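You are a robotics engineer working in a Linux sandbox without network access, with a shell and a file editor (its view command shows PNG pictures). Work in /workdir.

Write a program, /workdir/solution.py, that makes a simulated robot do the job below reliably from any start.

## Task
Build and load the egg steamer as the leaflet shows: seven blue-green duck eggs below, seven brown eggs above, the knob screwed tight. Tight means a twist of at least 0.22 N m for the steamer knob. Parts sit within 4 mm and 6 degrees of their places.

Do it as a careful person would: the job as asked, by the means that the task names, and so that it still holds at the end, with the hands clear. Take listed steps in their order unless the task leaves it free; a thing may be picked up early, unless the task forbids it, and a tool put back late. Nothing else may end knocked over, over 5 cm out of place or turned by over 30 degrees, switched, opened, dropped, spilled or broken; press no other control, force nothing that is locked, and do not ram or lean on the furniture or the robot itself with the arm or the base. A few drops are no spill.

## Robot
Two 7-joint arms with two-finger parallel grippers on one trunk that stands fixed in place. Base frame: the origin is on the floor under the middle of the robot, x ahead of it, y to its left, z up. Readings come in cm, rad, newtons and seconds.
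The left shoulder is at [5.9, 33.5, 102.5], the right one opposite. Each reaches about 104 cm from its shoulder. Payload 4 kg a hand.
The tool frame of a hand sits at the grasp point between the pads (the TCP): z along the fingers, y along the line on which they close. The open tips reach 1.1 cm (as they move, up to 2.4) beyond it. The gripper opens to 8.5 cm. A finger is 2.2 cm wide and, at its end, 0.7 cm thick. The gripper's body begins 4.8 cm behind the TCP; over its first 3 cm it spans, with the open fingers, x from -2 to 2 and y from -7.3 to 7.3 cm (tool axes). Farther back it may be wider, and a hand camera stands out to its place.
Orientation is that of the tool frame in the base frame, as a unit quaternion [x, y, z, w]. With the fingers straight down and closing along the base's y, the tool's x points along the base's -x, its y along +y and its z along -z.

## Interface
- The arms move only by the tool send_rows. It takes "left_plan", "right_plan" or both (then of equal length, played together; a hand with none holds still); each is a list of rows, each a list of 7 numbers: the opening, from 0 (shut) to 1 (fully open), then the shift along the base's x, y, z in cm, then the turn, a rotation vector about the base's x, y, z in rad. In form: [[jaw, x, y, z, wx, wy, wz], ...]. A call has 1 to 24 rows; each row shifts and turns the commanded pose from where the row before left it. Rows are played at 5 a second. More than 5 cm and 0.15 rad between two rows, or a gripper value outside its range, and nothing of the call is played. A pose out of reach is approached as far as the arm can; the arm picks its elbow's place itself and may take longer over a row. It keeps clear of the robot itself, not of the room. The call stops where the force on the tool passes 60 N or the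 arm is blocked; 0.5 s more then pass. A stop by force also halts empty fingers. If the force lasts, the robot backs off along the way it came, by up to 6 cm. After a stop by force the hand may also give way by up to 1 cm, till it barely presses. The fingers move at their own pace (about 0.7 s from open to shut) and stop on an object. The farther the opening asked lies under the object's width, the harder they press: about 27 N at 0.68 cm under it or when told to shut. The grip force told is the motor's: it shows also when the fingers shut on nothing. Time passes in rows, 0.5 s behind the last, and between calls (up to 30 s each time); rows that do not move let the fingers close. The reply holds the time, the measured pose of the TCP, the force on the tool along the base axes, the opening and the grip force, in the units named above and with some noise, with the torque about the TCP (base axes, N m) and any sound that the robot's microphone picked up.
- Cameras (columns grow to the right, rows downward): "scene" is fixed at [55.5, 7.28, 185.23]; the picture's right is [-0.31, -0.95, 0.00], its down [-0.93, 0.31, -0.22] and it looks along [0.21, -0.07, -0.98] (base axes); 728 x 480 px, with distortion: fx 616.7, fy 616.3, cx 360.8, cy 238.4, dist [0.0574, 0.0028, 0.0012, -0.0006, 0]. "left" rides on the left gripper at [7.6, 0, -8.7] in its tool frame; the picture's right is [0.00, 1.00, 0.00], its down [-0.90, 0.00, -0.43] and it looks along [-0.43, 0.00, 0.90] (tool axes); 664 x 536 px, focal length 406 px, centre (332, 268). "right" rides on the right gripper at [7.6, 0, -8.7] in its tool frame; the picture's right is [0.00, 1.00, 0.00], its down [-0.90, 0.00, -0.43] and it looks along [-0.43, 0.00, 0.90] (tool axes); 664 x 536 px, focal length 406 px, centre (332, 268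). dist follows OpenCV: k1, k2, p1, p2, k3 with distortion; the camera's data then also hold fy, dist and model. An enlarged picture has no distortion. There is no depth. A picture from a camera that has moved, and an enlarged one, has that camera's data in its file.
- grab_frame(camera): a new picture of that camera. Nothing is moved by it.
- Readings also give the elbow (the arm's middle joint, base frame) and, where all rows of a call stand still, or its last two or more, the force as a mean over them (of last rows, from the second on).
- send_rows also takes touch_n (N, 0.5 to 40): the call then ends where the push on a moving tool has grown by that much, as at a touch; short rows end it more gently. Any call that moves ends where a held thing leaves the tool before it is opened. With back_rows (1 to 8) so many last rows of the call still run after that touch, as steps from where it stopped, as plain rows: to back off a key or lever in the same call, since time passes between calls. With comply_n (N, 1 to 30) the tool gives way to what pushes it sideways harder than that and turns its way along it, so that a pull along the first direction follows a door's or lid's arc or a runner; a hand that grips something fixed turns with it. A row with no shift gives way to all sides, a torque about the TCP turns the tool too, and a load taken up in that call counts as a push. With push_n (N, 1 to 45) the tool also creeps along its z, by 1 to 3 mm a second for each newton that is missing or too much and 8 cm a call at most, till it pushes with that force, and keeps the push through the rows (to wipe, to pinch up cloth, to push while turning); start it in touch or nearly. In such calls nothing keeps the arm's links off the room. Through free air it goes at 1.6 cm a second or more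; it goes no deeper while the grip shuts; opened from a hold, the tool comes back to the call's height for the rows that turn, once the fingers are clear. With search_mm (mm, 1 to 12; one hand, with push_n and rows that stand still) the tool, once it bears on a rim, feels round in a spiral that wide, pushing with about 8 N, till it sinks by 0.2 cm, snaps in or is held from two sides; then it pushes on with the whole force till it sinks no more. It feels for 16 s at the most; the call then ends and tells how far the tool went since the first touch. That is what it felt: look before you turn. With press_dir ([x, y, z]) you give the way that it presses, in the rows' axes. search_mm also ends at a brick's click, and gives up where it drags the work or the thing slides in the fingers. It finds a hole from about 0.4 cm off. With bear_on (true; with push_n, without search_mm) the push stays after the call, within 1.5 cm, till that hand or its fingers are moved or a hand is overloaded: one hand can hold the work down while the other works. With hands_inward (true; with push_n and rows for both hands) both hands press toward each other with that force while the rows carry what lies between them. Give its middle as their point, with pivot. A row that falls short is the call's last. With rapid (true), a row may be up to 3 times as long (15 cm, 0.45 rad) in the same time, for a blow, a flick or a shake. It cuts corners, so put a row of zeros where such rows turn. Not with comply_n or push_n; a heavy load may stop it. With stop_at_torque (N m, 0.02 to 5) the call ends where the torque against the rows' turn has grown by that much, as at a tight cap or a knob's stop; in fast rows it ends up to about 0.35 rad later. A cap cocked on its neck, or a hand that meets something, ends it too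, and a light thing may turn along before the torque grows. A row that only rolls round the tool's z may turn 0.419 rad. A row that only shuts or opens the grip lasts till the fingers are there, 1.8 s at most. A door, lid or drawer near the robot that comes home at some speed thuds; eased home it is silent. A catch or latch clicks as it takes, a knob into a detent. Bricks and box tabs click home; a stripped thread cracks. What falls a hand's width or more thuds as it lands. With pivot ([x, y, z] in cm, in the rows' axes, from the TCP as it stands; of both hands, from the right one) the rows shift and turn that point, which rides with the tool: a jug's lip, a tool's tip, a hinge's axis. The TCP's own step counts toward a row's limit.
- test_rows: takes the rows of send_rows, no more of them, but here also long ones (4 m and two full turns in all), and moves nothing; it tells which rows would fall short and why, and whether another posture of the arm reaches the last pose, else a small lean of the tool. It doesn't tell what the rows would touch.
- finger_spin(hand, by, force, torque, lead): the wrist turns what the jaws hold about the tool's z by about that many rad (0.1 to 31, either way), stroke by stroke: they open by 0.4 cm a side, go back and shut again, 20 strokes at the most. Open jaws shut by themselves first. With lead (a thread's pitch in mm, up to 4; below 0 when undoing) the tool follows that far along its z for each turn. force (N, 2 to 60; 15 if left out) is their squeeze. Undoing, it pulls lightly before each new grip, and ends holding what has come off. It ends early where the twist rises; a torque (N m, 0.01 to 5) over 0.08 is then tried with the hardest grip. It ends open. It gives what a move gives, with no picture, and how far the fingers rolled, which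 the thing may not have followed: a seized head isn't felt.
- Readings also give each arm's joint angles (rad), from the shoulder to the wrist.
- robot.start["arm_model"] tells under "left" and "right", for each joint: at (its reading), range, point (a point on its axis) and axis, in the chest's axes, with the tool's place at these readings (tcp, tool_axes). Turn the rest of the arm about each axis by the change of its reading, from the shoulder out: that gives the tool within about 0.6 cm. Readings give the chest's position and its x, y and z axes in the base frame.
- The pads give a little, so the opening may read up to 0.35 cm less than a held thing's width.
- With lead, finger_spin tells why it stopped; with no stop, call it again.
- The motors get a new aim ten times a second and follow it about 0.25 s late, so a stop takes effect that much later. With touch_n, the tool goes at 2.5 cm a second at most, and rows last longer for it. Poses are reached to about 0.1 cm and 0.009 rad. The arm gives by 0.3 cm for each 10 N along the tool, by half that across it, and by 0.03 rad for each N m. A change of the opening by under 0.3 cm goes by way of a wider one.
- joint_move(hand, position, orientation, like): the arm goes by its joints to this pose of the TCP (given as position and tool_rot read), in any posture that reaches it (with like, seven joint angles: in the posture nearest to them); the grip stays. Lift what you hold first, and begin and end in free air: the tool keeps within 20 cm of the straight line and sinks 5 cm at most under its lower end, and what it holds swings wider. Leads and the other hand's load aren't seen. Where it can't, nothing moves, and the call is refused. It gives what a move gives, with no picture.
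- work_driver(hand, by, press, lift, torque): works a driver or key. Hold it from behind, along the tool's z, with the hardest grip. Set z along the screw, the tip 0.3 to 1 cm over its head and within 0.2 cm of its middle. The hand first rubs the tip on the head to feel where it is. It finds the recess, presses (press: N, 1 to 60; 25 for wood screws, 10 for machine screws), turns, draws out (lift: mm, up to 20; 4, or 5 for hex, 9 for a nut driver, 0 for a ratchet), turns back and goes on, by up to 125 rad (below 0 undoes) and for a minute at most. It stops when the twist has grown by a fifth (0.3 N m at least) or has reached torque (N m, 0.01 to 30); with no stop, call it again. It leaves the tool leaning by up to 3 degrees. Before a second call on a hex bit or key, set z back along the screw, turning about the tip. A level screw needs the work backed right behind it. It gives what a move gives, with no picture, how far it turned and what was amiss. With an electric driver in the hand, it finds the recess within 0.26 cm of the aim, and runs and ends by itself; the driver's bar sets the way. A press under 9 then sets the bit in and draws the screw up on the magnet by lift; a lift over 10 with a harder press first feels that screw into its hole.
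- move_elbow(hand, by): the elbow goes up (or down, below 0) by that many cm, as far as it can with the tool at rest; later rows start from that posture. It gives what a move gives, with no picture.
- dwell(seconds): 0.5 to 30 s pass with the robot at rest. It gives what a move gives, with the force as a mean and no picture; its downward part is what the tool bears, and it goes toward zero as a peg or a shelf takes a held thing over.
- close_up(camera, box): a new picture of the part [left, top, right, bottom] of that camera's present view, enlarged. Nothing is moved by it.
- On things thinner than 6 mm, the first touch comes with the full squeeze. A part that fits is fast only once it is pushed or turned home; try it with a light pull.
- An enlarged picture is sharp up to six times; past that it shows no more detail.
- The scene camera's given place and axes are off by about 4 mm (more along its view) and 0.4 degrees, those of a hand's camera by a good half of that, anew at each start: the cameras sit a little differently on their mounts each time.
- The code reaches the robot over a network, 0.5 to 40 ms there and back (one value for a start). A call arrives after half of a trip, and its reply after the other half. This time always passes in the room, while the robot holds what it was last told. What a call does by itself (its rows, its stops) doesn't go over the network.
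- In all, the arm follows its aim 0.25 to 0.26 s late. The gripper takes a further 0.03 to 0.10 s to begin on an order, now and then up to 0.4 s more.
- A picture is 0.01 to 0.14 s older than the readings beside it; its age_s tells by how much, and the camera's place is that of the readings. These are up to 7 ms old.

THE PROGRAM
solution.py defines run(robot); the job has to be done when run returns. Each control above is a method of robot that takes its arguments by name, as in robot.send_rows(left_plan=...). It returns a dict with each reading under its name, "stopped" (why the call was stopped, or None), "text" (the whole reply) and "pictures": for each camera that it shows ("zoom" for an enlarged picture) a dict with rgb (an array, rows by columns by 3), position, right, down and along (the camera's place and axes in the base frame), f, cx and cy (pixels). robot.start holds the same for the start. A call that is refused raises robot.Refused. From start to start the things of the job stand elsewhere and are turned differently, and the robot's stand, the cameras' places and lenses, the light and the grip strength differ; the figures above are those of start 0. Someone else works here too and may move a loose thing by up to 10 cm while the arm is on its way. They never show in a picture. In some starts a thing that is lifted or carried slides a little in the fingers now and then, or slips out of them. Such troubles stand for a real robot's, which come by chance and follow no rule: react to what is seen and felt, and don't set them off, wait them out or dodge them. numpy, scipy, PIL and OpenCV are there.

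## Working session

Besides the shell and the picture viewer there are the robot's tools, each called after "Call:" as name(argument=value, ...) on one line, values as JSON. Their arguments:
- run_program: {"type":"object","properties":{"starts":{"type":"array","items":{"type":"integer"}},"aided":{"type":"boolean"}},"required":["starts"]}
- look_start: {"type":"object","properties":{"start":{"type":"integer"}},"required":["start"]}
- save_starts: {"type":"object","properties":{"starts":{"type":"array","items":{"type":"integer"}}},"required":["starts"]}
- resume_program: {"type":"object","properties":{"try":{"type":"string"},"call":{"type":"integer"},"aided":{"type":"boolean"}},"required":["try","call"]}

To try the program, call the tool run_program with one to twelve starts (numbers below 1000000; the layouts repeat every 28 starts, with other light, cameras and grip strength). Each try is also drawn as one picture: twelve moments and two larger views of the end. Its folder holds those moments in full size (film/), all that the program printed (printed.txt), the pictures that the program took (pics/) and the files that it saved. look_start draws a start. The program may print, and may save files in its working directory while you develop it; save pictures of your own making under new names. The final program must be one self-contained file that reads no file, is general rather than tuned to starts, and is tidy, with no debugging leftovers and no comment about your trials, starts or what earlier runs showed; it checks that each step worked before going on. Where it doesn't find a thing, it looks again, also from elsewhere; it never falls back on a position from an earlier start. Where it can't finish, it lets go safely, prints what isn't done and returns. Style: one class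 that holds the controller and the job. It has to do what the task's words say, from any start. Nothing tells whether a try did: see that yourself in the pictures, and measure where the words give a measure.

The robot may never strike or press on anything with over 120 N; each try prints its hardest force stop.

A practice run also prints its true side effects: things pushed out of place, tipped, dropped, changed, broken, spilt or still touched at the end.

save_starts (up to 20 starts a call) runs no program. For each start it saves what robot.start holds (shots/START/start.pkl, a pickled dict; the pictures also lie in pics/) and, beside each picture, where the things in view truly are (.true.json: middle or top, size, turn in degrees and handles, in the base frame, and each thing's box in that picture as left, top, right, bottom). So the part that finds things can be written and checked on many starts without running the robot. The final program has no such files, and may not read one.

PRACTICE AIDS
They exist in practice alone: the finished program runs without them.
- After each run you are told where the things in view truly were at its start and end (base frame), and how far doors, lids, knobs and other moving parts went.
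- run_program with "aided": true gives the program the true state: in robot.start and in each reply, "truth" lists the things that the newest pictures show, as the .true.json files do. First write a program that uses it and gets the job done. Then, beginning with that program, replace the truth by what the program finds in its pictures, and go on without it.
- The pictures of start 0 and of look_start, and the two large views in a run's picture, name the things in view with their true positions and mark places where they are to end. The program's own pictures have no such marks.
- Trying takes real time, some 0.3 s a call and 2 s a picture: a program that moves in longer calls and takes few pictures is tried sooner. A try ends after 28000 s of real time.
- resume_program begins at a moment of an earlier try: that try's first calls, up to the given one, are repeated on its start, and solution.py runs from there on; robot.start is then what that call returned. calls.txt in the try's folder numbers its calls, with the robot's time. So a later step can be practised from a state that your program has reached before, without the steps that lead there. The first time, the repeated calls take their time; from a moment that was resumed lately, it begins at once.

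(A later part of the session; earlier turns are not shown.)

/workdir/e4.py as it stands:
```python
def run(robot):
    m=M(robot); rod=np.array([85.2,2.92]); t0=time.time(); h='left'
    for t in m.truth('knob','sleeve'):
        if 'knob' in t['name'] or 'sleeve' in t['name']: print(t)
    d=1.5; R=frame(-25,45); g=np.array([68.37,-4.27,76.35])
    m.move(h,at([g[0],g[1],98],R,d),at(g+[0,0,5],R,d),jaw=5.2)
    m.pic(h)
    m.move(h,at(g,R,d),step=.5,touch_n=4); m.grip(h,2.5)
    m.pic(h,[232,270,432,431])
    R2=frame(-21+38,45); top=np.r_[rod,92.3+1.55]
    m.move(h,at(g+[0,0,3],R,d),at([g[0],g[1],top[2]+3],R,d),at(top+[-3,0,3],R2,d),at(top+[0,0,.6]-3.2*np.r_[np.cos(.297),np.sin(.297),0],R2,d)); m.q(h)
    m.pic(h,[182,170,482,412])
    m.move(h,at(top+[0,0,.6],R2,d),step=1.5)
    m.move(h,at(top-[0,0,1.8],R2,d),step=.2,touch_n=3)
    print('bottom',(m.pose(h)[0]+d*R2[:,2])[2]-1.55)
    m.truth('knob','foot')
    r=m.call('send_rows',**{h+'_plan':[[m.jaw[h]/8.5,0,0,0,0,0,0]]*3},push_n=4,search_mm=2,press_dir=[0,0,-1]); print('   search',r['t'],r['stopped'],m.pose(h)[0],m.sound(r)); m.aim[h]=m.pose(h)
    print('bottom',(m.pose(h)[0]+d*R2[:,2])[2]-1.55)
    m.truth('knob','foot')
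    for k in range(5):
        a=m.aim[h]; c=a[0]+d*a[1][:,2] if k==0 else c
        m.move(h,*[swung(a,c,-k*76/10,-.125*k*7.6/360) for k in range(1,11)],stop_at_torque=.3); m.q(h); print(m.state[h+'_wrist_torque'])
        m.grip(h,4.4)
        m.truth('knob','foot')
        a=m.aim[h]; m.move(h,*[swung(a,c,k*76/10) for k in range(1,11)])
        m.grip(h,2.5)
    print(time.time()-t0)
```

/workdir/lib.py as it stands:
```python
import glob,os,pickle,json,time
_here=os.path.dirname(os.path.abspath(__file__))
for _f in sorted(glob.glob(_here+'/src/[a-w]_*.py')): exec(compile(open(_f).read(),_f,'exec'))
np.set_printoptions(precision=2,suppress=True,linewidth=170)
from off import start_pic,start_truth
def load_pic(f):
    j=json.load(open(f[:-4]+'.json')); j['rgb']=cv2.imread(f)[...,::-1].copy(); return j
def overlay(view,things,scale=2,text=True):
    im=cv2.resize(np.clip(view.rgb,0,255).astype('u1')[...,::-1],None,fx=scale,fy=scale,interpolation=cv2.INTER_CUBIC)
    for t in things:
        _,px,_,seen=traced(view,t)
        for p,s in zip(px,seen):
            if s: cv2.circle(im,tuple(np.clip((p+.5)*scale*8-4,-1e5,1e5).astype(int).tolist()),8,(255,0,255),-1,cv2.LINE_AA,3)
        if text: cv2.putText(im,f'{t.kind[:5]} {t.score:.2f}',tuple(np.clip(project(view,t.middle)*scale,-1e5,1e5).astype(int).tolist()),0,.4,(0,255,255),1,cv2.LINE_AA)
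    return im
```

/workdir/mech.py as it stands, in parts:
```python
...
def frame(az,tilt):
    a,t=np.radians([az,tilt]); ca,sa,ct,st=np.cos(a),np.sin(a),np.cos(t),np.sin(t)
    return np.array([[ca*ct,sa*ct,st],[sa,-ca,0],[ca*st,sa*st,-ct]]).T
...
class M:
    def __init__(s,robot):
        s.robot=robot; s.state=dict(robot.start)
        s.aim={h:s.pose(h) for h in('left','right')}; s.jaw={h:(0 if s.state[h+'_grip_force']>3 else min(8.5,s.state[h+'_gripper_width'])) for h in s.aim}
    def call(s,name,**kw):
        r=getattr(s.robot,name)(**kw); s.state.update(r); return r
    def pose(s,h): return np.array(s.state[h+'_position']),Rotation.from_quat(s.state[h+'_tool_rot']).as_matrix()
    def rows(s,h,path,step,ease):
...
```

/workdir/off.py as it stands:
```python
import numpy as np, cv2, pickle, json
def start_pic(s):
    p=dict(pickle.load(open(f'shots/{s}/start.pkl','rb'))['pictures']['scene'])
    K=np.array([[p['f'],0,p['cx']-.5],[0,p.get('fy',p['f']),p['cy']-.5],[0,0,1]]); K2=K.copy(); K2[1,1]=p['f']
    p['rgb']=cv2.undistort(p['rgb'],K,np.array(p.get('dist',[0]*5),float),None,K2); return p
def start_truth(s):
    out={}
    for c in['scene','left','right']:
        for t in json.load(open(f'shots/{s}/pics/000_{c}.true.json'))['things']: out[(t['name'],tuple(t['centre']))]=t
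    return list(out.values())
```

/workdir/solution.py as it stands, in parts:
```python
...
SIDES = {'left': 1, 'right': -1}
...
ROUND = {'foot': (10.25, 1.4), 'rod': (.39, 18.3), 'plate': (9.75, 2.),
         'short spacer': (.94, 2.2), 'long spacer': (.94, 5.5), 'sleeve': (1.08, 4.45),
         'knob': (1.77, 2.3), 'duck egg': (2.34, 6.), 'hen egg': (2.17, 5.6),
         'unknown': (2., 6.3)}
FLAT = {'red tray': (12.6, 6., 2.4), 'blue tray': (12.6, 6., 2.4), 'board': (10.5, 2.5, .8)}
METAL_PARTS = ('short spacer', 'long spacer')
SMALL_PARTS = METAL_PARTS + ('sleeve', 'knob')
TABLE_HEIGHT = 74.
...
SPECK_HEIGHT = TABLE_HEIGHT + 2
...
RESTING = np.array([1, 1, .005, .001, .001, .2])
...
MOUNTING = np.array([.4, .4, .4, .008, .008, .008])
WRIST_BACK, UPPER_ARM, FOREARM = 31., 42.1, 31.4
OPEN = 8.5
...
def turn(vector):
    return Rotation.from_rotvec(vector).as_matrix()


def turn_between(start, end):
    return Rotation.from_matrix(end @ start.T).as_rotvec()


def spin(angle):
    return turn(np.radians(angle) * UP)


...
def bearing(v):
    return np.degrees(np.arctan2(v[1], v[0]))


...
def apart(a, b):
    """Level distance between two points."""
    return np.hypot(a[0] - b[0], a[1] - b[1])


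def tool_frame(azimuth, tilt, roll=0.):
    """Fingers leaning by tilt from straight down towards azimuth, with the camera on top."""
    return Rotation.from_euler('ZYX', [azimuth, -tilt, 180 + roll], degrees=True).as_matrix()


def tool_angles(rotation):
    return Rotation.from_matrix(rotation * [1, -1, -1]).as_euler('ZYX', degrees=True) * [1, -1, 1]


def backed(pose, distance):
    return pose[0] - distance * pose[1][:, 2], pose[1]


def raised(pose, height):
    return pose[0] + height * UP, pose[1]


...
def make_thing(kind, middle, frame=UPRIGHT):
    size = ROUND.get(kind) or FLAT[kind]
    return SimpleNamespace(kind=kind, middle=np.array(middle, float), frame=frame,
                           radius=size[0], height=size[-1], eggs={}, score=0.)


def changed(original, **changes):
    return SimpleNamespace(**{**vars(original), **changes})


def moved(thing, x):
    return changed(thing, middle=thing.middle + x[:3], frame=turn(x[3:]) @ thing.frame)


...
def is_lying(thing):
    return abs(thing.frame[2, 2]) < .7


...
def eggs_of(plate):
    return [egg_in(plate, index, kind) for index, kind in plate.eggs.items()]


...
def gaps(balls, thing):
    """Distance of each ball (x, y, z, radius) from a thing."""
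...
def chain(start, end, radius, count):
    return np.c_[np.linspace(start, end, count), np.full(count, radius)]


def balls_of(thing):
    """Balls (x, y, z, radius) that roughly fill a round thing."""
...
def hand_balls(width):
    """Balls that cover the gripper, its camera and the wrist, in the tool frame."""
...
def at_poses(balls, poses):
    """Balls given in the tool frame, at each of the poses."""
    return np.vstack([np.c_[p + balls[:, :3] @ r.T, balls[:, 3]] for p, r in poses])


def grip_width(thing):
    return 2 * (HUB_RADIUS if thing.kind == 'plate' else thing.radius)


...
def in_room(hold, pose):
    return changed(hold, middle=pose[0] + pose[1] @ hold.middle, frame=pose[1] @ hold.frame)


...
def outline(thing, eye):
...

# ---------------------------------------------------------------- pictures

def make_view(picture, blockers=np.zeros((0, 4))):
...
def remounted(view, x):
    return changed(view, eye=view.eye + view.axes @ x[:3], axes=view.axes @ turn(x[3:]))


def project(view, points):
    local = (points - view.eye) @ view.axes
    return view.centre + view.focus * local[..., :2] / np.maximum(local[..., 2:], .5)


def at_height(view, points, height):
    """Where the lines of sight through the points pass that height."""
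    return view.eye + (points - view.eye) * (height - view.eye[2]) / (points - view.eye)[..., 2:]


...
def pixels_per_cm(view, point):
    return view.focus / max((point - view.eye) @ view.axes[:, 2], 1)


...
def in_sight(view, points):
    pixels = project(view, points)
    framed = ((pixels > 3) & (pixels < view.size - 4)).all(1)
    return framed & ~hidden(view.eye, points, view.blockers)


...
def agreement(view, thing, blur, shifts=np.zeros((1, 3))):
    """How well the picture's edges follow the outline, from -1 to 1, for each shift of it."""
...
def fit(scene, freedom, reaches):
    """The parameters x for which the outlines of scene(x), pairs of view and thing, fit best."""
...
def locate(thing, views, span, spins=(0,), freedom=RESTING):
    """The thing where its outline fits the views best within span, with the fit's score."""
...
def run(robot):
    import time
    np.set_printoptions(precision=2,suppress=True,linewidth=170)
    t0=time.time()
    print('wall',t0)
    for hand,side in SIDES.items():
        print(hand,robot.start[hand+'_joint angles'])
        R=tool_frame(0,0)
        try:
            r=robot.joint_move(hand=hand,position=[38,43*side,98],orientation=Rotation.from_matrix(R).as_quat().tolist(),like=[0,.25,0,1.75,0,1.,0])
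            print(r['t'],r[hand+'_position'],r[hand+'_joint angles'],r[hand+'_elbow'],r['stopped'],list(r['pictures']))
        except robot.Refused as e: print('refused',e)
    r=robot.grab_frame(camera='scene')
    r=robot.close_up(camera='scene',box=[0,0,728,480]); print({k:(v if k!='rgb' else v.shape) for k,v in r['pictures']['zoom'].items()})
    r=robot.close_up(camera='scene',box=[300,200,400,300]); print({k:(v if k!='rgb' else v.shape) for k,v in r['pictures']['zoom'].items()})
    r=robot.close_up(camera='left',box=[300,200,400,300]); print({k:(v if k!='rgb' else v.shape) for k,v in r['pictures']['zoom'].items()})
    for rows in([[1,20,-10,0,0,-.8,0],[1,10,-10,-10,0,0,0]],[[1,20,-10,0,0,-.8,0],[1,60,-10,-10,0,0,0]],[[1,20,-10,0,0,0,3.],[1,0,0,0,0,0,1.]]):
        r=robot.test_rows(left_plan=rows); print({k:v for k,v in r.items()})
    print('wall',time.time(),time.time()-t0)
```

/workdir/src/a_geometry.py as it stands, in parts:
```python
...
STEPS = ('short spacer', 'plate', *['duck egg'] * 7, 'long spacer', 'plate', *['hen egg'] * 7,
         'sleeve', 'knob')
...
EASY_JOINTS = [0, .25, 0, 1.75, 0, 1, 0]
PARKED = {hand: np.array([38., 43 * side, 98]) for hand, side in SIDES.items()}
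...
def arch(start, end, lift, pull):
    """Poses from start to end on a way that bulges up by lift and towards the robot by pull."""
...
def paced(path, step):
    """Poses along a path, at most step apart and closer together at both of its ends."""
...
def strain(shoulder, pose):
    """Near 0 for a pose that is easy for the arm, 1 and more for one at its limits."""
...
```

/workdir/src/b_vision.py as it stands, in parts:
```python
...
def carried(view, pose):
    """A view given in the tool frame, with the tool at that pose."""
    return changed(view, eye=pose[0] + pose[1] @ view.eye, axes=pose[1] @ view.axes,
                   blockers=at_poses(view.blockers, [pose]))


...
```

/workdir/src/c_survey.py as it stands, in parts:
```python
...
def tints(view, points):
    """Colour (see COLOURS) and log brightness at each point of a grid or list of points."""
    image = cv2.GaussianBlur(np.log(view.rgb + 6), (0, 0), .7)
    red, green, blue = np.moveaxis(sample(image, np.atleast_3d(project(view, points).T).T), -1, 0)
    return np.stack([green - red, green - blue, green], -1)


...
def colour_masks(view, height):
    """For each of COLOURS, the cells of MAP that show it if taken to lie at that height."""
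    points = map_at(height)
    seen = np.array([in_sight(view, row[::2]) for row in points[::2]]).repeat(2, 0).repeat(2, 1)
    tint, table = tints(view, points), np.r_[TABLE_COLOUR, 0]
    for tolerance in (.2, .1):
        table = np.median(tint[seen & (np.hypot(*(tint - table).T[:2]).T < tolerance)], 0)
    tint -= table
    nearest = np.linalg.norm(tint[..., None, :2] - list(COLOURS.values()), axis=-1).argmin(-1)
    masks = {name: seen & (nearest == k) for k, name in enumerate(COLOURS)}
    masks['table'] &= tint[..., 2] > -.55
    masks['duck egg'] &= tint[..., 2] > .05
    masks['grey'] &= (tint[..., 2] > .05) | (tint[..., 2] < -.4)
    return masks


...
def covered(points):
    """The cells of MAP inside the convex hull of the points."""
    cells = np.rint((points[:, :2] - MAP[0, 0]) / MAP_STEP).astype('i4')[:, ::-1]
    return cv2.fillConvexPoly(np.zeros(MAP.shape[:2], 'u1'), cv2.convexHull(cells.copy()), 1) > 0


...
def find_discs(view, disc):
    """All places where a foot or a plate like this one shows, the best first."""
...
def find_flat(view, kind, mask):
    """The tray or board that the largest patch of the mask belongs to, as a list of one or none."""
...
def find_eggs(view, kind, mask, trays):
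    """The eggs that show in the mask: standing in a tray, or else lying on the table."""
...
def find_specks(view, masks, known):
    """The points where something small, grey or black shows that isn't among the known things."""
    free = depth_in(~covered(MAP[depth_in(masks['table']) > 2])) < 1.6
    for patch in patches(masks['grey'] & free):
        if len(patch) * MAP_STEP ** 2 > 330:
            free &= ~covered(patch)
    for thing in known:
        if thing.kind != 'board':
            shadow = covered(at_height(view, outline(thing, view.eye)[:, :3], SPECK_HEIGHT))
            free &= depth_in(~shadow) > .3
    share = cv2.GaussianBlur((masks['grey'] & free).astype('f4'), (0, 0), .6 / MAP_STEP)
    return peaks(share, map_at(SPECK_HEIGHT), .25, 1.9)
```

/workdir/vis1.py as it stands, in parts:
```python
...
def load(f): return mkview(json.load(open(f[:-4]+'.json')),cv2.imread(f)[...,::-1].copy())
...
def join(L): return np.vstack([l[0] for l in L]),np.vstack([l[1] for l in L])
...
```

```bash
cd /workdir; sed -i 's/map_at(SPECK_HEIGHT), .25, 1.9)/map_at(SPECK_HEIGHT), .17, 1.9)/' src/c_survey.py
python3 - <<'EOF'
s=open('/workdir/src/c_survey.py').read()
s+='''def blackness(view, thing):
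    """The share of a small part's middle that shows dark and without colour."""
    points = np.vstack([outline(thing, view.eye)[:, :3], thing.middle])
    points = (points + thing.middle) / 2
    tint = tints(view, points[in_sight(view, points)])[:, 0]
    ground = np.median(np.log(view.rgb[..., 1] + 6))
    return np.mean((tint[:, 2] < ground - .3) & (np.abs(tint[:, 0]) < .15))


def readings_of(view, point, boards):
    """What a speck near a point may be: each kind of small part, standing or lying."""
    found = []
    for kind, floor in product(SMALL_PARTS, [0] + [board.height for board in boards]):
        radius, height = ROUND[kind]
        guesses = [(make_thing(kind, (*point[:2], TABLE_HEIGHT + floor + height / 2)), (0,))]
        if kind != 'knob':
            guesses.append((make_thing(kind, (*point[:2], TABLE_HEIGHT + floor + radius),
                                       turn([0, np.pi / 2, 0])), range(0, 180, 10)))
        for guess, spins in guesses:
            part = locate(guess, view, 2.4, spins)
            beside = min([gaps(np.r_[part.middle[:2], board.middle[2], 0], board)
                          for board in boards], default=9)
            if (beside < .3) if floor else (beside > .5):
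                found.append(part)
    return found


'''
open('/workdir/src/c_survey.py','w').write(s)
EOF
cat > src/d_motion.py <<'EOF'
class EggSteamer:
    """Controls both arms and does the job. A step that fails raises RuntimeError."""

    def __init__(self, robot):
        self.robot = robot
        self.state = dict(robot.start)
        self.aim = {hand: self.pose(hand) for hand in SIDES}
        self.jaw = dict.fromkeys(SIDES, OPEN)
        self.shoulder = {hand: np.add(robot.start['chest position'],
                                      robot.start['arm_model'][hand]['point'][1]) for hand in SIDES}
        self.cameras = {name: make_view(picture)
                        for name, picture in robot.start['pictures'].items()}
        for hand, (position, rotation) in self.aim.items():
            self.cameras[hand] = carried(self.cameras[hand], (-position @ rotation, rotation.T))
        self.mounts = {name: np.zeros(6) for name in self.cameras}
        self.to_do = list(STEPS)
        self.stack, self.loose = [], []
        self.table = None
        self.hand, self.held, self.source = 'left', None, None

    # ------------------------------------------------------------ moving

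    def call(self, control, **arguments):
        self.state.update(getattr(self.robot, control)(**arguments))

    def pose(self, hand):
        return (np.array(self.state[hand + '_position']),
                Rotation.from_quat(self.state[hand + '_tool_rot']).as_matrix())

    def plan(self, poses):
        """The rows that take the working hand through the poses, as a control's argument."""
        legs = zip([self.aim[self.hand], *poses], poses)
        return {self.hand + '_plan': [
            np.r_[self.jaw[self.hand] / OPEN, b[0] - a[0], turn_between(a[1], b[1])].tolist()
            for a, b in legs]}

    def move(self, *path, step=4., **guard):
        """Moves the working hand along a path; tells whether a guard stopped it on the way."""
        poses = paced([self.aim[self.hand], *path], step)
        for first in range(0, len(poses), 24):
            part = poses[first:first + 24]
            self.call('send_rows', **self.plan(part), **guard)
            reached = self.pose(self.hand)
            astray = (np.linalg.norm(reached[0] - part[-1][0]) > 1
                      or np.linalg.norm(turn_between(reached[1], part[-1][1])) > .1)
            self.aim[self.hand] = reached if self.state['stopped'] or astray else part[-1]
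            self.check_hold()
            if self.state['stopped'] and guard:
                return True
            if self.state['stopped'] or astray:
                raise RuntimeError(f'the {self.hand} hand did not get where it was sent')
        return False

    def grip(self, width):
        self.jaw[self.hand] = np.clip(width, 0, OPEN)
        self.call('send_rows', **self.plan([self.aim[self.hand]]))

    def check_hold(self):
        if self.held and abs(self.state[self.hand + '_gripper_width'] + .1
                             - grip_width(self.held)) > .3:
            raise RuntimeError(f'the {self.held.kind} is not properly in the fingers')

    def things(self):
        return self.loose + self.stack + [egg for part in self.stack for egg in eggs_of(part)]

    def clearance(self, poses, balls, without=None):
        """For each pose, the gap between balls that ride on the tool and the nearest thing."""
        balls = at_poses(balls, poses)
        gap = balls[:, 2] - balls[:, 3] - TABLE_HEIGHT
        for thing in self.things():
            if thing is not without:
                gap = np.minimum(gap, gaps(balls, thing))
        return gap.reshape(len(poses), -1).min(1)

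    def routes(self, goal):
        """Clear ways for the working hand to a pose, the best first."""
        start, balls, rated = self.aim[self.hand], hand_balls(self.jaw[self.hand]), []
        if self.held:
            balls = np.vstack([balls, balls_of(self.held)])
        least = min(*self.clearance([start, goal], balls) - .1, .8)
        for lift, pull in product((0, 3, 6, 10, 15, 21), (0, 7, 14)):
            path = arch(start, goal, lift, pull)
            gap = self.clearance(path, balls)
            effort = max(strain(self.shoulder[self.hand], pose) for pose in path)
            if gap.min() > least:
                tight = np.sum(np.maximum(2.5 - gap, 0) ** 2)
                rated.append((tight + 8 * max(effort - .6, 0) + (lift + pull) / 5, path))
        return [path for _, path in sorted(rated, key=lambda pair: pair[0])]

    def travel(self, goal):
        """Brings the working hand to a pose past all things; tells whether there was a way."""
        for path in self.routes(goal)[:3]:
            if 'short' not in self.robot.test_rows(**self.plan(path[1::2]))['text']:
                self.move(*path)
                position, rotation = self.pose(self.hand)
                self.aim[self.hand] = ((position + goal[0]) / 2,
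                                       turn(turn_between(goal[1], rotation) / 2) @ goal[1])
                return True
        return False

    def is_parked(self, hand):
        return np.linalg.norm(self.pose(hand)[0] - PARKED[hand]) < 1

    def park(self, hand):
        """Takes an empty hand out of the way, into an easy posture."""
        self.hand, goal = hand, (PARKED[hand], tool_frame(0, 0))
        if not self.is_parked(hand) and abs(tool_angles(self.aim[hand][1])[0]) < 170:
            if not self.travel(goal):
                self.move(raised(self.aim[hand], max(100 - self.aim[hand][0][2], 0)))
        twisted = np.abs(np.subtract(self.state[hand + '_joint angles'], EASY_JOINTS)).max() > 1
        if twisted or not self.is_parked(hand):
            self.call('joint_move', hand=hand, position=goal[0].tolist(), like=EASY_JOINTS,
                      orientation=Rotation.from_matrix(goal[1]).as_quat().tolist())
            self.aim[hand] = self.pose(hand)

    def go_to_best(self, options):
        """Travels to the cheapest option that can be reached, and returns that."""
        for option in sorted(options, key=lambda option: option.cost)[:8]:
            for hand in SIDES:
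                if hand != option.hand and not self.is_parked(hand):
                    self.park(hand)
            self.hand = option.hand
            self.jaw[self.hand] = getattr(option, 'jaw', self.jaw[self.hand])
            if self.travel(option.pose):
                return option
        raise RuntimeError('no pose for this step can be reached')

EOF
cat > src/e_looking.py <<'EOF'
    # ------------------------------------------------------------ looking

    def camera_at(self, hand, pose):
        """Place and axes of a hand's camera at a pose, with that hand's own blind spots."""
        width = grip_width(self.held) if self.held else self.jaw[hand]
        return carried(changed(self.cameras[hand], blockers=hand_balls(width)), pose)

    def look(self, camera, balls=None):
        """A new view from a camera: the whole of it, or the part that shows the balls."""
        if camera in SIDES:
            expected = self.camera_at(camera, self.pose(camera))
        else:
            joints = [(self.shoulder[hand], self.state[hand + '_elbow'],
                       backed(self.pose(hand), WRIST_BACK)[0], self.pose(hand)[0]) for hand in SIDES]
            expected = changed(self.cameras[camera], blockers=np.vstack(
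                [chain(a, b, 7.5, 8) for arm in joints for a, b in zip(arm, arm[1:])]))
        box = np.array([(0, 0), expected.size])
        if balls is not None:
            pixels = project(expected, balls[:, :3])
            margin = (balls[:, 3].max() + 3) * pixels_per_cm(expected, balls[:, :3].mean(0))
            part = np.clip([pixels.min(0) - margin, pixels.max(0) + margin], *box)
            box = part if np.ptp(part, axis=0).min() > 50 else box
        self.call('close_up', camera=camera, box=box.astype(int).flatten().tolist())
        view = make_view(self.state['pictures']['zoom'], expected.blockers)
        return remounted(view, self.mounts[camera])

    def past_others(self, view, thing):
        """The view with blind spots for all that may hide a part of this thing."""
        others = self.things() + ([in_room(self.held, self.pose(self.hand))] if self.held else [])
        balls = [balls_of(other) - [0, 0, 0, .25] for other in others
                 if other.kind not in ('foot', 'board', 'unknown') and apart(other.middle, thing.middle) < 25
                 and np.linalg.norm(other.middle - thing.middle) > .01]
        return changed(view, blockers=np.vstack([view.blockers, *balls]))

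    def find(self, thing, view, span, spins=(0,), freedom=RESTING):
        """A thing as the view shows it, near where it is expected."""
        found = locate(thing, self.past_others(view, thing), span, spins, freedom)
        if found.score < .5:
            raise RuntimeError(f'the {thing.kind} is not where it was expected')
        return found

    def view_of(self, thing, distance, tilts, hands=SIDES, roll=0):
        """Brings a hand's camera to where it sees a thing well, and takes the view."""
        options = []
        for hand, offset, tilt in product(hands, range(-60, 61, 20), tilts):
            azimuth = bearing(thing.middle - self.shoulder[hand]) + offset
            rotation = tool_frame(azimuth, tilt) @ spin(roll)
            camera = remounted(self.camera_at(hand, (np.zeros(3), rotation)), self.mounts[hand])
            pose = thing.middle - camera.eye - distance * camera.axes[:, 2], rotation
            gap = self.clearance([pose], hand_balls(self.jaw[hand]))[0]
            effort = strain(self.shoulder[hand], pose)
            if gap > 1.5 and effort < 1:
                view = self.past_others(self.camera_at(hand, pose), thing)
                seen = in_sight(view, outline(thing, view.eye)[:, :3]).mean()
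                cost = (effort - 3 * seen + abs(offset) / 200 + abs(tilt - tilts[0]) / 60
                        + .5 * self.is_parked(hand))
                options.append(SimpleNamespace(cost=cost, hand=hand, pose=pose))
        return self.look(self.go_to_best(options).hand, balls_of(thing))

    def calibrate(self):
        """Finds how each camera sits on its mount, from its views of the plates."""
        plates = [thing for thing in self.loose if thing.kind == 'plate']
        for hand in SIDES:
            plate = min(plates, key=lambda thing: apart(thing.middle, self.shoulder[hand]))
            views = [self.view_of(plate, 30, tilts, [hand], roll)
                     for tilts, roll in (((35, 25), 45), ((58, 48), 0), ((35, 25), -45))]
            rough = self.find(plate, views[1], 2.5, (-3, 0, 3))
            x = fit(lambda x: [(remounted(view, x[:6]), moved(rough, x[6:])) for view in views],
                    np.r_[MOUNTING, RESTING], [.9, .6, .4, .25, .15, .1, .1])
            if min(agreement(remounted(view, x[:6]), moved(rough, x[6:]), .05)[0]
                   for view in views) < .65:
                raise RuntimeError('the plate moved while it was looked at')
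            self.mounts[hand] += x[:6]
            vars(plate).update(vars(moved(rough, x[6:])))
            self.park(hand)
        view = self.look('scene')
        self.mounts['scene'] += fit(lambda x: [(remounted(view, x), plate) for plate in plates],
                                    MOUNTING * 4, [1.5, 1, .7, .5, .3, .3])

    def overviews(self):
        """Views of the table: from the scene camera, then from the hands at several places."""
        for hand in (self.hand, *SIDES):
            self.park(hand)
        yield self.look('scene')
        for x, y in ((62, 22), (62, -22), (82, 25), (82, -25), (68, 0), (62, 45), (62, -45)):
            view = self.view_of(make_thing('plate', (x, y, TABLE_HEIGHT + 1)), 42, (40, 30, 55))
            yield self.look(self.hand) if view.size[0] else view

    def note(self, found):
        """Keeps those of the things found that don't lie where another thing is known to be."""
        for thing in found:
            if not any(apart(thing.middle, other.middle) < min(thing.radius, other.radius, 5)
                       for other in self.loose + self.stack
                       if (other.kind in FLAT) == (thing.kind in FLAT) and other.kind != 'unknown'):
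                self.loose.append(thing)

    def missing(self, kinds):
        return [kind for kind in kinds if self.to_do.count(kind)
                > sum(thing.kind == kind for thing in self.loose)]

    def top_disc(self):
        return [part for part in self.stack if part.kind in ('foot', 'plate')][-1]

    def shift_steamer(self, shift):
        for part in self.stack:
            part.middle = part.middle + shift * [1, 1, 0]

    def find_steamer(self, view):
        """Finds the foot, or the plate that covers it; tells whether it showed."""
        if not self.stack:
            foot = make_thing('foot', (0, 0, TABLE_HEIGHT + ROUND['foot'][1] / 2))
            for foot in find_discs(view, foot)[:1]:
                rod = make_thing('rod', (*foot.middle[:2], TABLE_HEIGHT + ROUND['rod'][1] / 2))
                self.stack = [foot, rod]
            return bool(self.stack)
        disc = self.top_disc()
        for found in find_discs(view, disc):
            if apart(found.middle, disc.middle) < 14:
                self.shift_steamer(found.middle - disc.middle)
                disc.frame = found.frame
                return True
        return False

    def find_large_things(self, view):
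        self.note(find_discs(view, make_thing('plate', (0, 0, TABLE_HEIGHT + 1))))
        masks = colour_masks(view, SPECK_HEIGHT)
        for kind in ('red tray', 'blue tray'):
            self.note(find_flat(view, kind, masks[kind]))
        trays = [thing for thing in self.loose if 'tray' in thing.kind]
        brown = colour_masks(view, TABLE_HEIGHT + FLAT['board'][2])['brown']
        for tray in trays:
            brown &= ~covered(outline(tray, view.eye))
        self.note(find_flat(view, 'board', brown))
        masks = colour_masks(view, TABLE_HEIGHT + 3.6)
        for kind, colour in (('duck egg', 'duck egg'), ('hen egg', 'brown')):
            self.note(egg for egg in find_eggs(view, kind, masks[colour], trays)
                      if not self.stack or apart(egg.middle, self.stack[0].middle) > 11)

    def find_small_parts(self, overview):
        """Looks closely at each speck in a view till all small parts are told apart."""
        masks = colour_masks(overview, SPECK_HEIGHT)
        specks = [make_thing('unknown', (*point[:2], TABLE_HEIGHT + ROUND['unknown'][1] / 2))
                  for point in find_specks(overview, masks, self.things())]
        boards = [thing for thing in self.loose if thing.kind == 'board']
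        self.loose += specks
        for speck in specks:
            point = np.r_[speck.middle[:2], SPECK_HEIGHT]
            sight = chain(*(at_height(overview, point, TABLE_HEIGHT + z) for z in (0, 6.3)), .7, 9)
            known = any(gaps(sight, thing).min() < 0 for thing in self.loose
                        if thing.kind in SMALL_PARTS)
            if self.missing(SMALL_PARTS) and not known:
                view = self.past_others(self.view_of(speck, 23, (65, 50, 35)), speck)
                best = max(readings_of(view, point, boards), key=lambda part: part.score)
                if best.score > .6:
                    self.note([best])
        self.loose = [thing for thing in self.loose if thing.kind != 'unknown']

    def survey(self, kinds):
        """Finds the steamer and the things of these kinds anew, looking on till none is missing."""
        steamer_seen, before, self.loose = False, self.loose, []
        for view in self.overviews():
            steamer_seen = steamer_seen or self.find_steamer(view)
            self.find_large_things(view)
            if set(self.missing(kinds)) & set(SMALL_PARTS):
                self.find_small_parts(view)
            if steamer_seen and not self.missing(kinds):
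                return
        raise RuntimeError('not found: ' + ', '.join(self.missing(kinds) or ['the steamer']))

EOF
cat > src/z_dev.py <<'EOF'


# ======== development only ========
import pickle, time, os
np.set_printoptions(precision=2, suppress=True, linewidth=200)
_log = None
def log(*a):
    global _log
    _log = _log or open('log.txt', 'w')
    print(*a, file=_log, flush=True)
def wrapm(name, after=None, before=None):
    f = getattr(EggSteamer, name)
    def g(self, *a, **k):
        if before: before(self, *a, **k)
        r = f(self, *a, **k)
        if after: after(self, r, *a, **k)
        return r
    setattr(EggSteamer, name, g)
def lean(t): return round(float(np.degrees(np.arccos(min(1, abs(t.frame[2, 2]))))), 1)
def _call(self, r, control, **k):
    self.n = getattr(self, 'n', 0) + 1
    s, h = self.state, self.hand
    if control in ('close_up', 'grab_frame'): log(f"  t={s['t']} {control} {k.get('camera')}"); return
    extra = {a: b for a, b in k.items() if not a.endswith('_plan') and a not in ('position', 'orientation', 'like')}
    n = len(k.get(h + '_plan', []))
    notes = [l[:110] for l in s['text'].split('\n') if not l.startswith(('t:', 'left_', 'right_', 'chest', 'truth', 'left joints', 'right joints'))]
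    log(f"  t={s['t']} {control[:5]} {h[0]} n={n} {np.array(s[h+'_position'])} {tool_angles(self.pose(h)[1]).round()} F{s[h+'_wrist_force']} T{s[h+'_wrist_torque']} w{s[h+'_gripper_width']} g{s[h+'_grip_force']} q{np.round(s[h+'_joint angles'],1)}", extra or '', notes or '')
wrapm('call', _call)
def _look(self, view, camera, balls=None):
    self.nv = getattr(self, 'nv', 0) + 1
    if SAVE_VIEWS:
        pickle.dump(dict(view=changed(view, rgb=view.rgb.astype('u1'), shade=None, fields={}), loose=self.loose, stack=self.stack, held=self.held, pose=self.pose(self.hand), balls=balls, t=self.state['t']), open(f'v{self.nv:03d}.pkl', 'wb'))
    log(f'  view {self.nv}')
    if 'truth' in self.state and camera == 'scene' and balls is None: show_truth(self)
wrapm('look', _look)
def show_truth(self, names=('',)):
    for t in self.state.get('truth') or []:
        if any(n in t['name'] for n in names): log('    T', t['name'], t['centre'], 'yaw', t['yaw'], 'tilt', t['tilt'])
def _find(self, found, thing, view, span, spins=(0,), freedom=RESTING):
    log(f'    find {thing.kind} score {found.score:.2f} at {found.middle} d {found.middle - thing.middle} turn {np.degrees(turn_between(thing.frame, found.frame))}')
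wrapm('find', _find)
def _survey(self, r, kinds):
    log('survey', self.mounts)
    for t in self.stack + self.loose: log(f'    S {t.kind} {t.middle} yaw {bearing(t.frame[:, 2 if is_lying(t) else 0]):.0f} lean {lean(t)} score {t.score:.2f}')
wrapm('survey', _survey)
_readings = readings_of
def readings_of(view, point, boards):
    r = _readings(view, point, boards)
    log('    speck', point, [(p.kind, lean(p), round(float(p.middle[2]), 1), round(float(p.score), 2)) for p in sorted(r, key=lambda p: -p.score)[:4]])
    return r
wrapm('travel', lambda self, r, goal: r or log('    NO WAY', self.hand, goal[0], tool_angles(goal[1])))
SAVE_VIEWS = True
EOF
cat > tmp/x_data2.py <<'EOF'
def run(robot):
    import traceback
    t0=time.time(); j=EggSteamer(robot)
    try:
        j.survey(['plate']); j.calibrate(); j.survey(STEPS)
    except Exception as e: log(traceback.format_exc()); print(repr(e))
    print(j.state['t'],round(time.time()-t0),[(t.kind,t.middle.round(1).tolist(),lean(t)) for t in j.loose if t.kind in SMALL_PARTS])
EOF
cat src/[a-w]_*.py src/z_dev.py tmp/x_data2.py > solution.py; python3 -c "import solution"
```

```text
(no output)
```

Call:
run_program(starts=[1,4,8,11])

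```text
start 1: the program ran to its end; ended at 42 s after 23 calls; force stops 0; side effects: none; picture: runs/014_start1/film.png
truly, at the start (base frame, cm): steamer foot middle [75.8, 3.0, 83.1], turned -89.0 degrees; short spacer middle [71.8, 19.9, 75.1], turned 1.0 degrees; duck egg middle [58.1, 38.6, 77.8], turned 9.0 degrees; duck egg middle [58.1, 32.4, 77.8], turned -9.0 degrees; duck egg middle [58.2, 26.2, 77.8], turned 9.0 degrees; duck egg middle [58.3, 20.0, 77.8], turned 24.0 degrees; duck egg middle [63.7, 35.6, 77.9], turned 7.0 degrees; duck egg middle [63.8, 29.4, 77.8], turned -180.0 degrees; duck egg middle [63.8, 23.2, 77.9], turned -6.0 degrees; egg plate middle [81.1, 41.5, 75.0], turned 110.0 degrees; long spacer middle [54.7, 8.2, 76.7], turned 16.0 degrees; hen egg middle [55.8, -12.5, 77.4], turned 90.0 degrees; hen egg middle [55.8, -18.7, 77.5], turned -43.0 degrees; hen egg middle [55.9, -24.9, 77.5], turned 43.0 degrees; hen egg middle [55.9, -31.1, 77.4], turned -146.0 degrees; hen egg middle [61.4, -15.5, 77.5], turned 20.0 degrees
truly, at the end (base frame, cm): steamer foot middle [75.8, 3.0, 83.1], turned -89.0 degrees; short spacer middle [71.8, 19.9, 75.1], turned 1.0 degrees; duck egg middle [58.1, 38.6, 77.8], turned 9.0 degrees; duck egg middle [58.1, 32.4, 77.8], turned -9.0 degrees; duck egg middle [58.2, 26.2, 77.8], turned 9.0 degrees; duck egg middle [58.3, 20.0, 77.8], turned 24.0 degrees; duck egg middle [63.7, 35.6, 77.9], turned 7.0 degrees; duck egg middle [63.8, 29.4, 77.8], turned -180.0 degrees; duck egg middle [63.8, 23.2, 77.9], turned -6.0 degrees; egg plate middle [81.1, 41.5, 75.0], turned 110.0 degrees; long spacer middle [54.7, 8.2, 76.7], turned 16.0 degrees; hen egg middle [55.8,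 -12.5, 77.4], turned 90.0 degrees; hen egg middle [55.8, -18.7, 77.5], turned -43.0 degrees; hen egg middle [55.9, -24.9, 77.5], turned 43.0 degrees; hen egg middle [55.9, -31.1, 77.4], turned -146.0 degrees; hen egg middle [61.4, -15.5, 77.5], turned 20.0 degrees
RuntimeError('the plate is not where it was expected')
42.3 78 []

start 4: the program ran to its end; ended at 69 s after 39 calls; force stops 0; side effects: none; picture: runs/014_start4/film.png
truly, at the start (base frame, cm): steamer foot middle [76.3, 8.9, 83.1], turned -94.0 degrees; short spacer middle [61.0, 6.1, 75.9], turned -43.0 degrees; duck egg middle [57.7, 45.9, 77.8], turned 9.0 degrees; duck egg middle [57.7, 39.7, 77.8], turned -9.0 degrees; duck egg middle [57.7, 33.5, 77.8], turned 9.0 degrees; duck egg middle [57.7, 27.3, 77.8], turned 24.0 degrees; duck egg middle [63.3, 42.8, 77.9], turned 6.0 degrees; duck egg middle [63.3, 36.6, 77.8], turned 180.0 degrees; duck egg middle [63.3, 30.4, 77.9], turned -6.0 degrees; egg plate middle [82.7, 33.7, 75.0], turned -72.0 degrees; long spacer middle [53.1, 15.9, 74.9], turned -88.0 degrees; hen egg middle [60.5, -7.9, 77.4], turned 88.0 degrees; hen egg middle [60.3, -14.1, 77.5], turned -45.0 degrees; hen egg middle [60.1, -20.3, 77.5], turned 41.0 degrees; hen egg middle [59.9, -26.5, 77.4], turned -148.0 degrees; hen egg middle [66.0, -11.2, 77.5], turned 18.0 degrees
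truly, at the end (base frame, cm): steamer foot middle [76.3, 8.9, 83.1], turned -94.0 degrees; short spacer middle [61.0, 6.1, 75.9], turned -43.0 degrees; duck egg middle [57.7, 45.9, 77.8], turned 9.0 degrees; duck egg middle [57.7, 39.7, 77.8], turned -9.0 degrees; duck egg middle [57.7, 33.5, 77.8], turned 9.0 degrees; duck egg middle [57.7, 27.3, 77.8], turned 24.0 degrees; duck egg middle [63.3, 42.8, 77.9], turned 6.0 degrees; duck egg middle [63.3, 36.6, 77.8], turned 180.0 degrees; duck egg middle [63.3, 30.4, 77.9], turned -6.0 degrees; egg plate middle [82.7, 33.7, 75.0], turned -72.0 degrees; long spacer middle [53.1, 15.9, 74.9], turned -88.0 degrees; hen egg middle [60.5, -7.9, 77.4], turned 88.0 degrees; hen egg middle [60.3, -14.1, 77.5], turned -45.0 degrees; hen egg middle [60.1, -20.3, 77.5], turned 41.0 degrees; hen egg middle [59.9, -26.5, 77.4], turned -148.0 degrees; hen egg middle [66.0, -11.2, 77.5], turned 18.0 degrees
69.2 143 [('knob', [53.8, 20.8, 75.1], 0.0), ('short spacer', [60.8, 6.2, 75.9], 0.0), ('long spacer', [52.9, 15.9, 74.9], 90.0), ('sleeve', [52.5, 7.7, 76.2], 0.0)]

start 8: the program ran to its end; ended at 45 s after 23 calls; force stops 0; side effects: none; picture: runs/014_start8/film.png
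truly, at the start (base frame, cm): steamer foot middle [80.9, -5.8, 83.1], turned -85.0 degrees; short spacer middle [59.0, -6.6, 75.9], turned 32.0 degrees; duck egg middle [58.1, 25.8, 77.8], turned 9.0 degrees; duck egg middle [58.1, 19.6, 77.8], turned -9.0 degrees; duck egg middle [58.1, 13.4, 77.8], turned 9.0 degrees; duck egg middle [58.1, 7.2, 77.8], turned 24.0 degrees; duck egg middle [63.7, 22.7, 77.9], turned 6.0 degrees; duck egg middle [63.7, 16.5, 77.8], turned 180.0 degrees; duck egg middle [63.7, 10.3, 77.9], turned -6.0 degrees; egg plate middle [79.6, 21.7, 75.0], turned 7.0 degrees; long spacer middle [64.1, 33.1, 76.7], turned -16.0 degrees; hen egg middle [58.0, -30.7, 77.4], turned 92.0 degrees; hen egg middle [58.2, -36.9, 77.5], turned -41.0 degrees; hen egg middle [58.4, -43.1, 77.5], turned 45.0 degrees; hen egg middle [58.7, -49.3, 77.4], turned -144.0 degrees; hen egg middle [63.7, -33.6, 77.5], turned 22.0 degrees
truly, at the end (base frame, cm): steamer foot middle [80.9, -5.8, 83.1], turned -85.0 degrees; short spacer middle [59.0, -6.6, 75.9], turned 32.0 degrees; duck egg middle [58.1, 25.8, 77.8], turned 9.0 degrees; duck egg middle [58.1, 19.6, 77.8], turned -9.0 degrees; duck egg middle [58.1, 13.4, 77.8], turned 9.0 degrees; duck egg middle [58.1, 7.2, 77.8], turned 24.0 degrees; duck egg middle [63.7, 22.7, 77.9], turned 6.0 degrees; duck egg middle [63.7, 16.5, 77.8], turned 180.0 degrees; duck egg middle [63.7, 10.3, 77.9], turned -6.0 degrees; egg plate middle [79.6, 21.7, 75.0], turned 7.0 degrees; long spacer middle [64.1, 33.1, 76.7], turned -16.0 degrees; hen egg middle [58.0, -30.7, 77.4], turned 92.0 degrees; hen egg middle [58.2, -36.9, 77.5], turned -41.0 degrees; hen egg middle [58.4, -43.1, 77.5], turned 45.0 degrees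; hen egg middle [58.7, -49.3, 77.4], turned -144.0 degrees; hen egg middle [63.7, -33.6, 77.5], turned 22.0 degrees
RuntimeError('the plate is not where it was expected')
44.8 85 []

start 11: the program ran to its end; ended at 28 s after 12 calls; force stops 0; side effects: none; picture: runs/014_start11/film.png
truly, at the start (base frame, cm): steamer foot middle [76.7, 0.6, 83.1], turned -177.0 degrees; short spacer middle [62.5, 6.8, 74.9], turned -89.0 degrees; duck egg middle [61.8, 39.8, 77.8], turned 8.0 degrees; duck egg middle [61.7, 33.6, 77.8], turned -10.0 degrees; duck egg middle [61.6, 27.4, 77.8], turned 8.0 degrees; duck egg middle [61.5, 21.2, 77.8], turned 23.0 degrees; duck egg middle [67.3, 36.6, 77.9], turned 6.0 degrees; duck egg middle [67.2, 30.4, 77.8], turned 179.0 degrees; duck egg middle [67.1, 24.2, 77.9], turned -7.0 degrees; egg plate middle [87.2, 28.7, 75.0], turned 6.0 degrees; long spacer middle [63.1, -4.8, 76.7], turned 17.0 degrees; hen egg middle [56.7, -19.8, 77.4], turned 94.0 degrees; hen egg middle [57.2, -26.0, 77.5], turned -38.0 degrees; hen egg middle [57.7, -32.2, 77.5], turned 48.0 degrees; hen egg middle [58.2, -38.3, 77.4], turned -142.0 degrees; hen egg middle [62.5, -22.4, 77.5], turned 24.0 degrees
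truly, at the end (base frame, cm): steamer foot middle [76.7, 0.6, 83.1], turned -177.0 degrees; short spacer middle [62.5, 6.8, 74.9], turned -89.0 degrees; duck egg middle [61.8, 39.8, 77.8], turned 8.0 degrees; duck egg middle [61.7, 33.6, 77.8], turned -10.0 degrees; duck egg middle [61.6, 27.4, 77.8], turned 8.0 degrees; duck egg middle [61.5, 21.2, 77.8], turned 23.0 degrees; duck egg middle [67.3, 36.6, 77.9], turned 6.0 degrees; duck egg middle [67.2, 30.4, 77.8], turned 179.0 degrees; duck egg middle [67.1, 24.2, 77.9], turned -7.0 degrees; egg plate middle [87.2, 28.7, 75.0], turned 6.0 degrees; long spacer middle [63.1, -4.8, 76.7], turned 17.0 degrees; hen egg middle [56.7, -19.8, 77.4], turned 94.0 degrees; hen egg middle [57.2, -26.0, 77.5], turned -38.0 degrees; hen egg middle [57.7, -32.2, 77.5], turned 48.0 degrees; hen egg middle [58.2, -38.3, 77.4], turned -142.0 degrees; hen egg middle [62.5, -22.4, 77.5], turned 24.0 degrees
RuntimeError('the plate is not where it was expected')
28.3 51 []
```

```bash
cd /workdir; cut -c1-230 runs/014_start4/log.txt | grep -v " S .*egg"; grep -E "S plate|S foot" runs/014_start{1,8,11}/log.txt; cat >> lib.py <<'EOF'
def load_view(run,n):
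    d=pickle.load(open(f'runs/{run}/v{n:03d}.pkl','rb')); v=d['view']; v.rgb=v.rgb.astype('f4'); v.shade=cv2.GaussianBlur(np.log(v.rgb+25),(0,0),.8); return SimpleNamespace(**d)
def sheet(ims,cols,out='tmp/m1.png',w=620):
    ims=[cv2.resize(i,None,fx=min(w/i.shape[1],w*.81/i.shape[0]),fy=min(w/i.shape[1],w*.81/i.shape[0]),interpolation=cv2.INTER_AREA) for i in ims]
    h=max(i.shape[0] for i in ims); M=np.zeros((h*((len(ims)+cols-1)//cols),w*cols,3),'u1')
    for k,i in enumerate(ims): M[k//cols*h:k//cols*h+i.shape[0],k%cols*w:k%cols*w+i.shape[1]]=i
    cv2.imwrite(out,M)
EOF
cat > tmp/t_v.py <<'EOF'
from lib import *
import sys
ims=[]
for a in sys.argv[2:]:
    run,ns=a.split(':')
    for n in ns.split(','):
        d=load_view(run,int(n)); ims.append(overlay(d.view,[t for t in d.loose+d.stack+([in_room(d.held,d.pose)] if d.held else []) if t.kind!='unknown'],1,False))
sheet(ims,int(sys.argv[1]))
EOF
./py tmp/t_v.py 3 014_start11:2,3,4 014_start1:5,6,7
```

```text
  t=7.5 joint l n=0 [37.95 42.97 97.96] [-0.  0.  0.] F[-0.3, 0.3, 0.2] T[0.03, 0.01, -0.03] w8.53 g0.0 q[-0.3  0.1 -0.   1.9  0.   1.1  0.3] {'hand': 'left'} 
  t=14.4 joint r n=0 [ 37.98 -42.98  97.99] [ 0.  0. -0.] F[-0.7, -1.0, 0.1] T[0.01, -0.01, -0.02] w8.53 g0.1 q[-0.2  0.1  0.1  1.9 -0.   1.1  0.3] {'hand': 'right'} 
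  t=14.4 close_up scene
  view 1
survey {'scene': array([0., 0., 0., 0., 0., 0.]), 'right': array([0., 0., 0., 0., 0., 0.]), 'left': array([0., 0., 0., 0., 0., 0.])}
    S foot [77.21  9.67 74.7 ] yaw 0 lean 0.0 score 0.72
    S rod [77.21  9.67 83.15] yaw 0 lean 0.0 score 0.00
    S plate [83.11 34.07 75.  ] yaw -7 lean 0.0 score 0.96
    S plate [ 83.51 -20.29  75.  ] yaw -9 lean 0.0 score 0.95
    S red tray [60.75 36.74 75.2 ] yaw 90 lean 0.0 score 0.89
    S blue tray [ 63.48 -17.11  75.2 ] yaw 89 lean 0.0 score 0.84
    S board [59.86 11.55 74.4 ] yaw 92 lean 0.0 score 0.91
  t=21.0 send_ l n=13 [75.67 30.26 92.17] [-50.  24.  26.] F[0.3, 0.0, 1.1] T[0.02, -0.01, 0.03] w8.53 g0.1 q[-0.   0.7 -0.2  1.5  0.4  0.4  0.4]  
  t=21.0 close_up left
  view 2
  t=24.1 send_ l n=9 [70.27 34.1  89.33] [ 1. 58. -0.] F[-0.3, 0.5, 0.2] T[0.0, -0.01, 0.0] w8.53 g0.0 q[-0.1  0.7 -0.1  2.1 -0.  -0.6  0.1]  
  t=24.1 close_up left
  view 3
  t=27.3 send_ l n=9 [75.56 37.72 92.33] [ 51.  24. -26.] F[1.1, 0.5, 0.5] T[0.0, 0.0, -0.02] w8.53 g0.0 q[ 0.1  0.7  0.3  1.5 -0.6  0.4 -0.2]  
  t=27.3 close_up left
  view 4
    find plate score 0.96 at [82.78 33.87 75.  ] d [-0.33 -0.21 -0.  ] turn [ 0.01  0.01 -0.58]
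  t=31.8 send_ l n=13 [37.99 42.93 98.05] [-0.  0. -0.] F[1.3, 0.4, 0.3] T[-0.01, 0.02, 0.02] w8.53 g0.2 q[-0.1  0.1  0.3  1.9 -0.   1.1  0.4]  
  t=35.8 send_ r n=14 [ 76.79 -25.21  92.16] [-41.  24.  27.] F[0.1, -0.6, -0.1] T[0.04, 0.02, 0.03] w8.53 g0.0 q[ 0.2  0.7  0.1  1.5 -0.3  0.4 -0.4]  
  t=35.8 close_up right
  view 5
  t=38.9 send_ r n=9 [ 70.87 -22.42  89.21] [ 9. 58.  1.] F[-1.3, -0.4, 0.2] T[0.05, -0.02, 0.03] w8.53 g0.0 q[ 0.2  0.7  0.1  2.   0.1 -0.6 -0.1]  
  t=38.9 close_up right
  view 6
  t=42.1 send_ r n=9 [ 75.48 -17.89  92.12] [ 60.  24. -26.] F[-0.2, 0.2, 0.3] T[0.0, -0.01, -0.01] w8.53 g0.0 q[ 0.   0.7 -0.3  1.4  0.6  0.4  0.3]  
  t=42.1 close_up right
  view 7
    find plate score 0.95 at [ 82.87 -20.32  75.  ] d [-0.64 -0.03  0.  ] turn [ 0.01 -0.02 -0.3 ]
  t=46.7 send_ r n=14 [ 38.07 -43.08  98.07] [-0. -0. -0.] F[-0.2, -0.4, -0.1] T[0.02, 0.02, 0.05] w8.53 g0.0 q[-0.4  0.2 -0.2  1.9  0.   1.1  0.3]  
  t=46.7 close_up scene
  view 8
  t=46.7 close_up scene
  view 9
  t=56.1 send_ r n=18 [47.65 13.76 84.44] [49. 65.  0.] F[-0.5, -0.2, -0.6] T[-0.01, -0.02, -0.01] w8.53 g0.0 q[ 1.2  1.   0.5  2.2  0.2 -1.1 -0.5]  
  t=56.1 close_up right
  view 10
    speck [54.25 21.25 76.  ] [('knob', 0.0, 75.1, 0.79), ('short spacer', 90.0, 74.9, 0.36), ('short spacer', 0.0, 75.1, 0.33), ('sleeve', 90.0, 75.1, 0.19)]
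  t=60.8 send_ r n=7 [55.42 -2.04 84.47] [56. 65. -0.] F[0.1, 0.1, 0.0] T[0.01, 0.03, 0.03] w8.53 g0.0 q[ 0.7  1.   0.7  2.2  0.8 -1.5 -0.5]  
  t=60.8 close_up right
  view 11
    speck [61.    6.25 76.  ] [('short spacer', 0.0, 75.9, 0.84), ('short spacer', 90.0, 75.7, 0.29), ('long spacer', 0.0, 77.5, 0.19), ('long spacer', 90.0, 75.7, 0.14)]
  t=65.0 send_ r n=5 [50.16  6.57 84.45] [66. 65. -0.] F[0.8, -0.5, 0.8] T[0.01, 0.03, 0.02] w8.53 g0.0 q[ 0.9  1.   0.6  2.2  0.8 -1.4 -0.4]  
  t=65.0 close_up right
  view 12
    speck [54.25 15.75 76.  ] [('long spacer', 90.0, 74.9, 0.67), ('short spacer', 90.0, 74.9, 0.31), ('sleeve', 90.0, 75.1, 0.24), ('knob', 0.0, 75.2, 0.18)]
  t=69.2 send_ r n=5 [48.78  0.86 86.78] [62. 50. -0.] F[-0.1, -0.6, 0.1] T[0.01, 0.03, 0.0] w8.53 g0.0 q[ 0.9  0.7  0.8  2.2  1.1 -1.1 -0.7]  
  t=69.2 close_up right
  view 13
    speck [52.5   7.75 76.  ] [('sleeve', 0.0, 76.2, 0.93), ('long spacer', 0.0, 76.8, 0.53), ('short spacer', 90.0, 74.9, 0.5), ('short spacer', 0.0, 75.1, 0.37)]
survey {'scene': array([-0.2 , -0.52,  0.9 , -0.01,  0.  ,  0.  ]), 'right': array([-0.12,  0.12,  0.09,  0.  ,  0.  ,  0.  ]), 'left': array([ 0.08,  0.08, -0.18, -0.  ,  0.  , -0.  ])}
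    S foot [76.13  9.3  74.7 ] yaw 0 lean 0.0 score 0.72
    S rod [76.13  9.3  83.15] yaw 0 lean 0.0 score 0.00
    S plate [82.57 33.74 75.  ] yaw -7 lean 0.0 score 0.97
    S plate [ 82.84 -20.22  75.  ] yaw -10 lean 0.0 score 0.96
    S red tray [60.55 36.54 75.2 ] yaw 90 lean 0.0 score 0.89
    S blue tray [ 63.13 -17.04  75.2 ] yaw 88 lean 0.0 score 0.83
    S board [59.47 11.45 74.4 ] yaw 92 lean 0.0 score 0.92
    S knob [53.8  20.76 75.15] yaw 0 lean 0.0 score 0.79
    S short spacer [60.83  6.2  75.9 ] yaw -0 lean 0.0 score 0.84
    S long spacer [52.9  15.89 74.94] yaw -178 lean 90.0 score 0.67
    S sleeve [52.51  7.72 76.23] yaw 0 lean 0.0 score 0.93
runs/014_start1/log.txt:    S foot [75.45  2.88 74.7 ] yaw -0 lean 0.0 score 0.90
runs/014_start1/log.txt:    S plate [80.82 41.23 75.  ] yaw 19 lean 0.0 score 0.97
runs/014_start1/log.txt:    S plate [ 86.97 -28.75  75.  ] yaw -11 lean 0.0 score 0.94
runs/014_start8/log.txt:    S foot [80.01 -5.75 74.7 ] yaw 0 lean 0.0 score 0.84
runs/014_start8/log.txt:    S plate [ 95.91 -33.66  75.  ] yaw 18 lean 0.0 score 0.93
runs/014_start8/log.txt:    S plate [78.66 21.36 75.  ] yaw 20 lean 0.0 score 0.90
runs/014_start11/log.txt:    S foot [76.75  0.52 74.7 ] yaw -0 lean 0.0 score 0.84
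runs/014_start11/log.txt:    S plate [87.3  28.46 75.  ] yaw 18 lean 0.0 score 0.97
runs/014_start11/log.txt:    S plate [ 90.44 -31.05  75.  ] yaw 7 lean 0.0 score 0.93Traceback (most recent call last):
  File "/workdir/tmp/t_v.py", line 1, in <module>
    from lib import *
  File "/workdir/lib.py", line 3, in <module>
    for _f in sorted(glob.glob(_here+'/src/[a-w]_*.py')): exec(compile(open(_f).read(),_f,'exec'))
                                                               ~~~~~~~^^^^^^^^^^^^^^^^^^^^^^^^^^^
  File "/workdir/src/e_looking.py", line 3
    def camera_at(self, hand, pose):
IndentationError: unexpected indent
```

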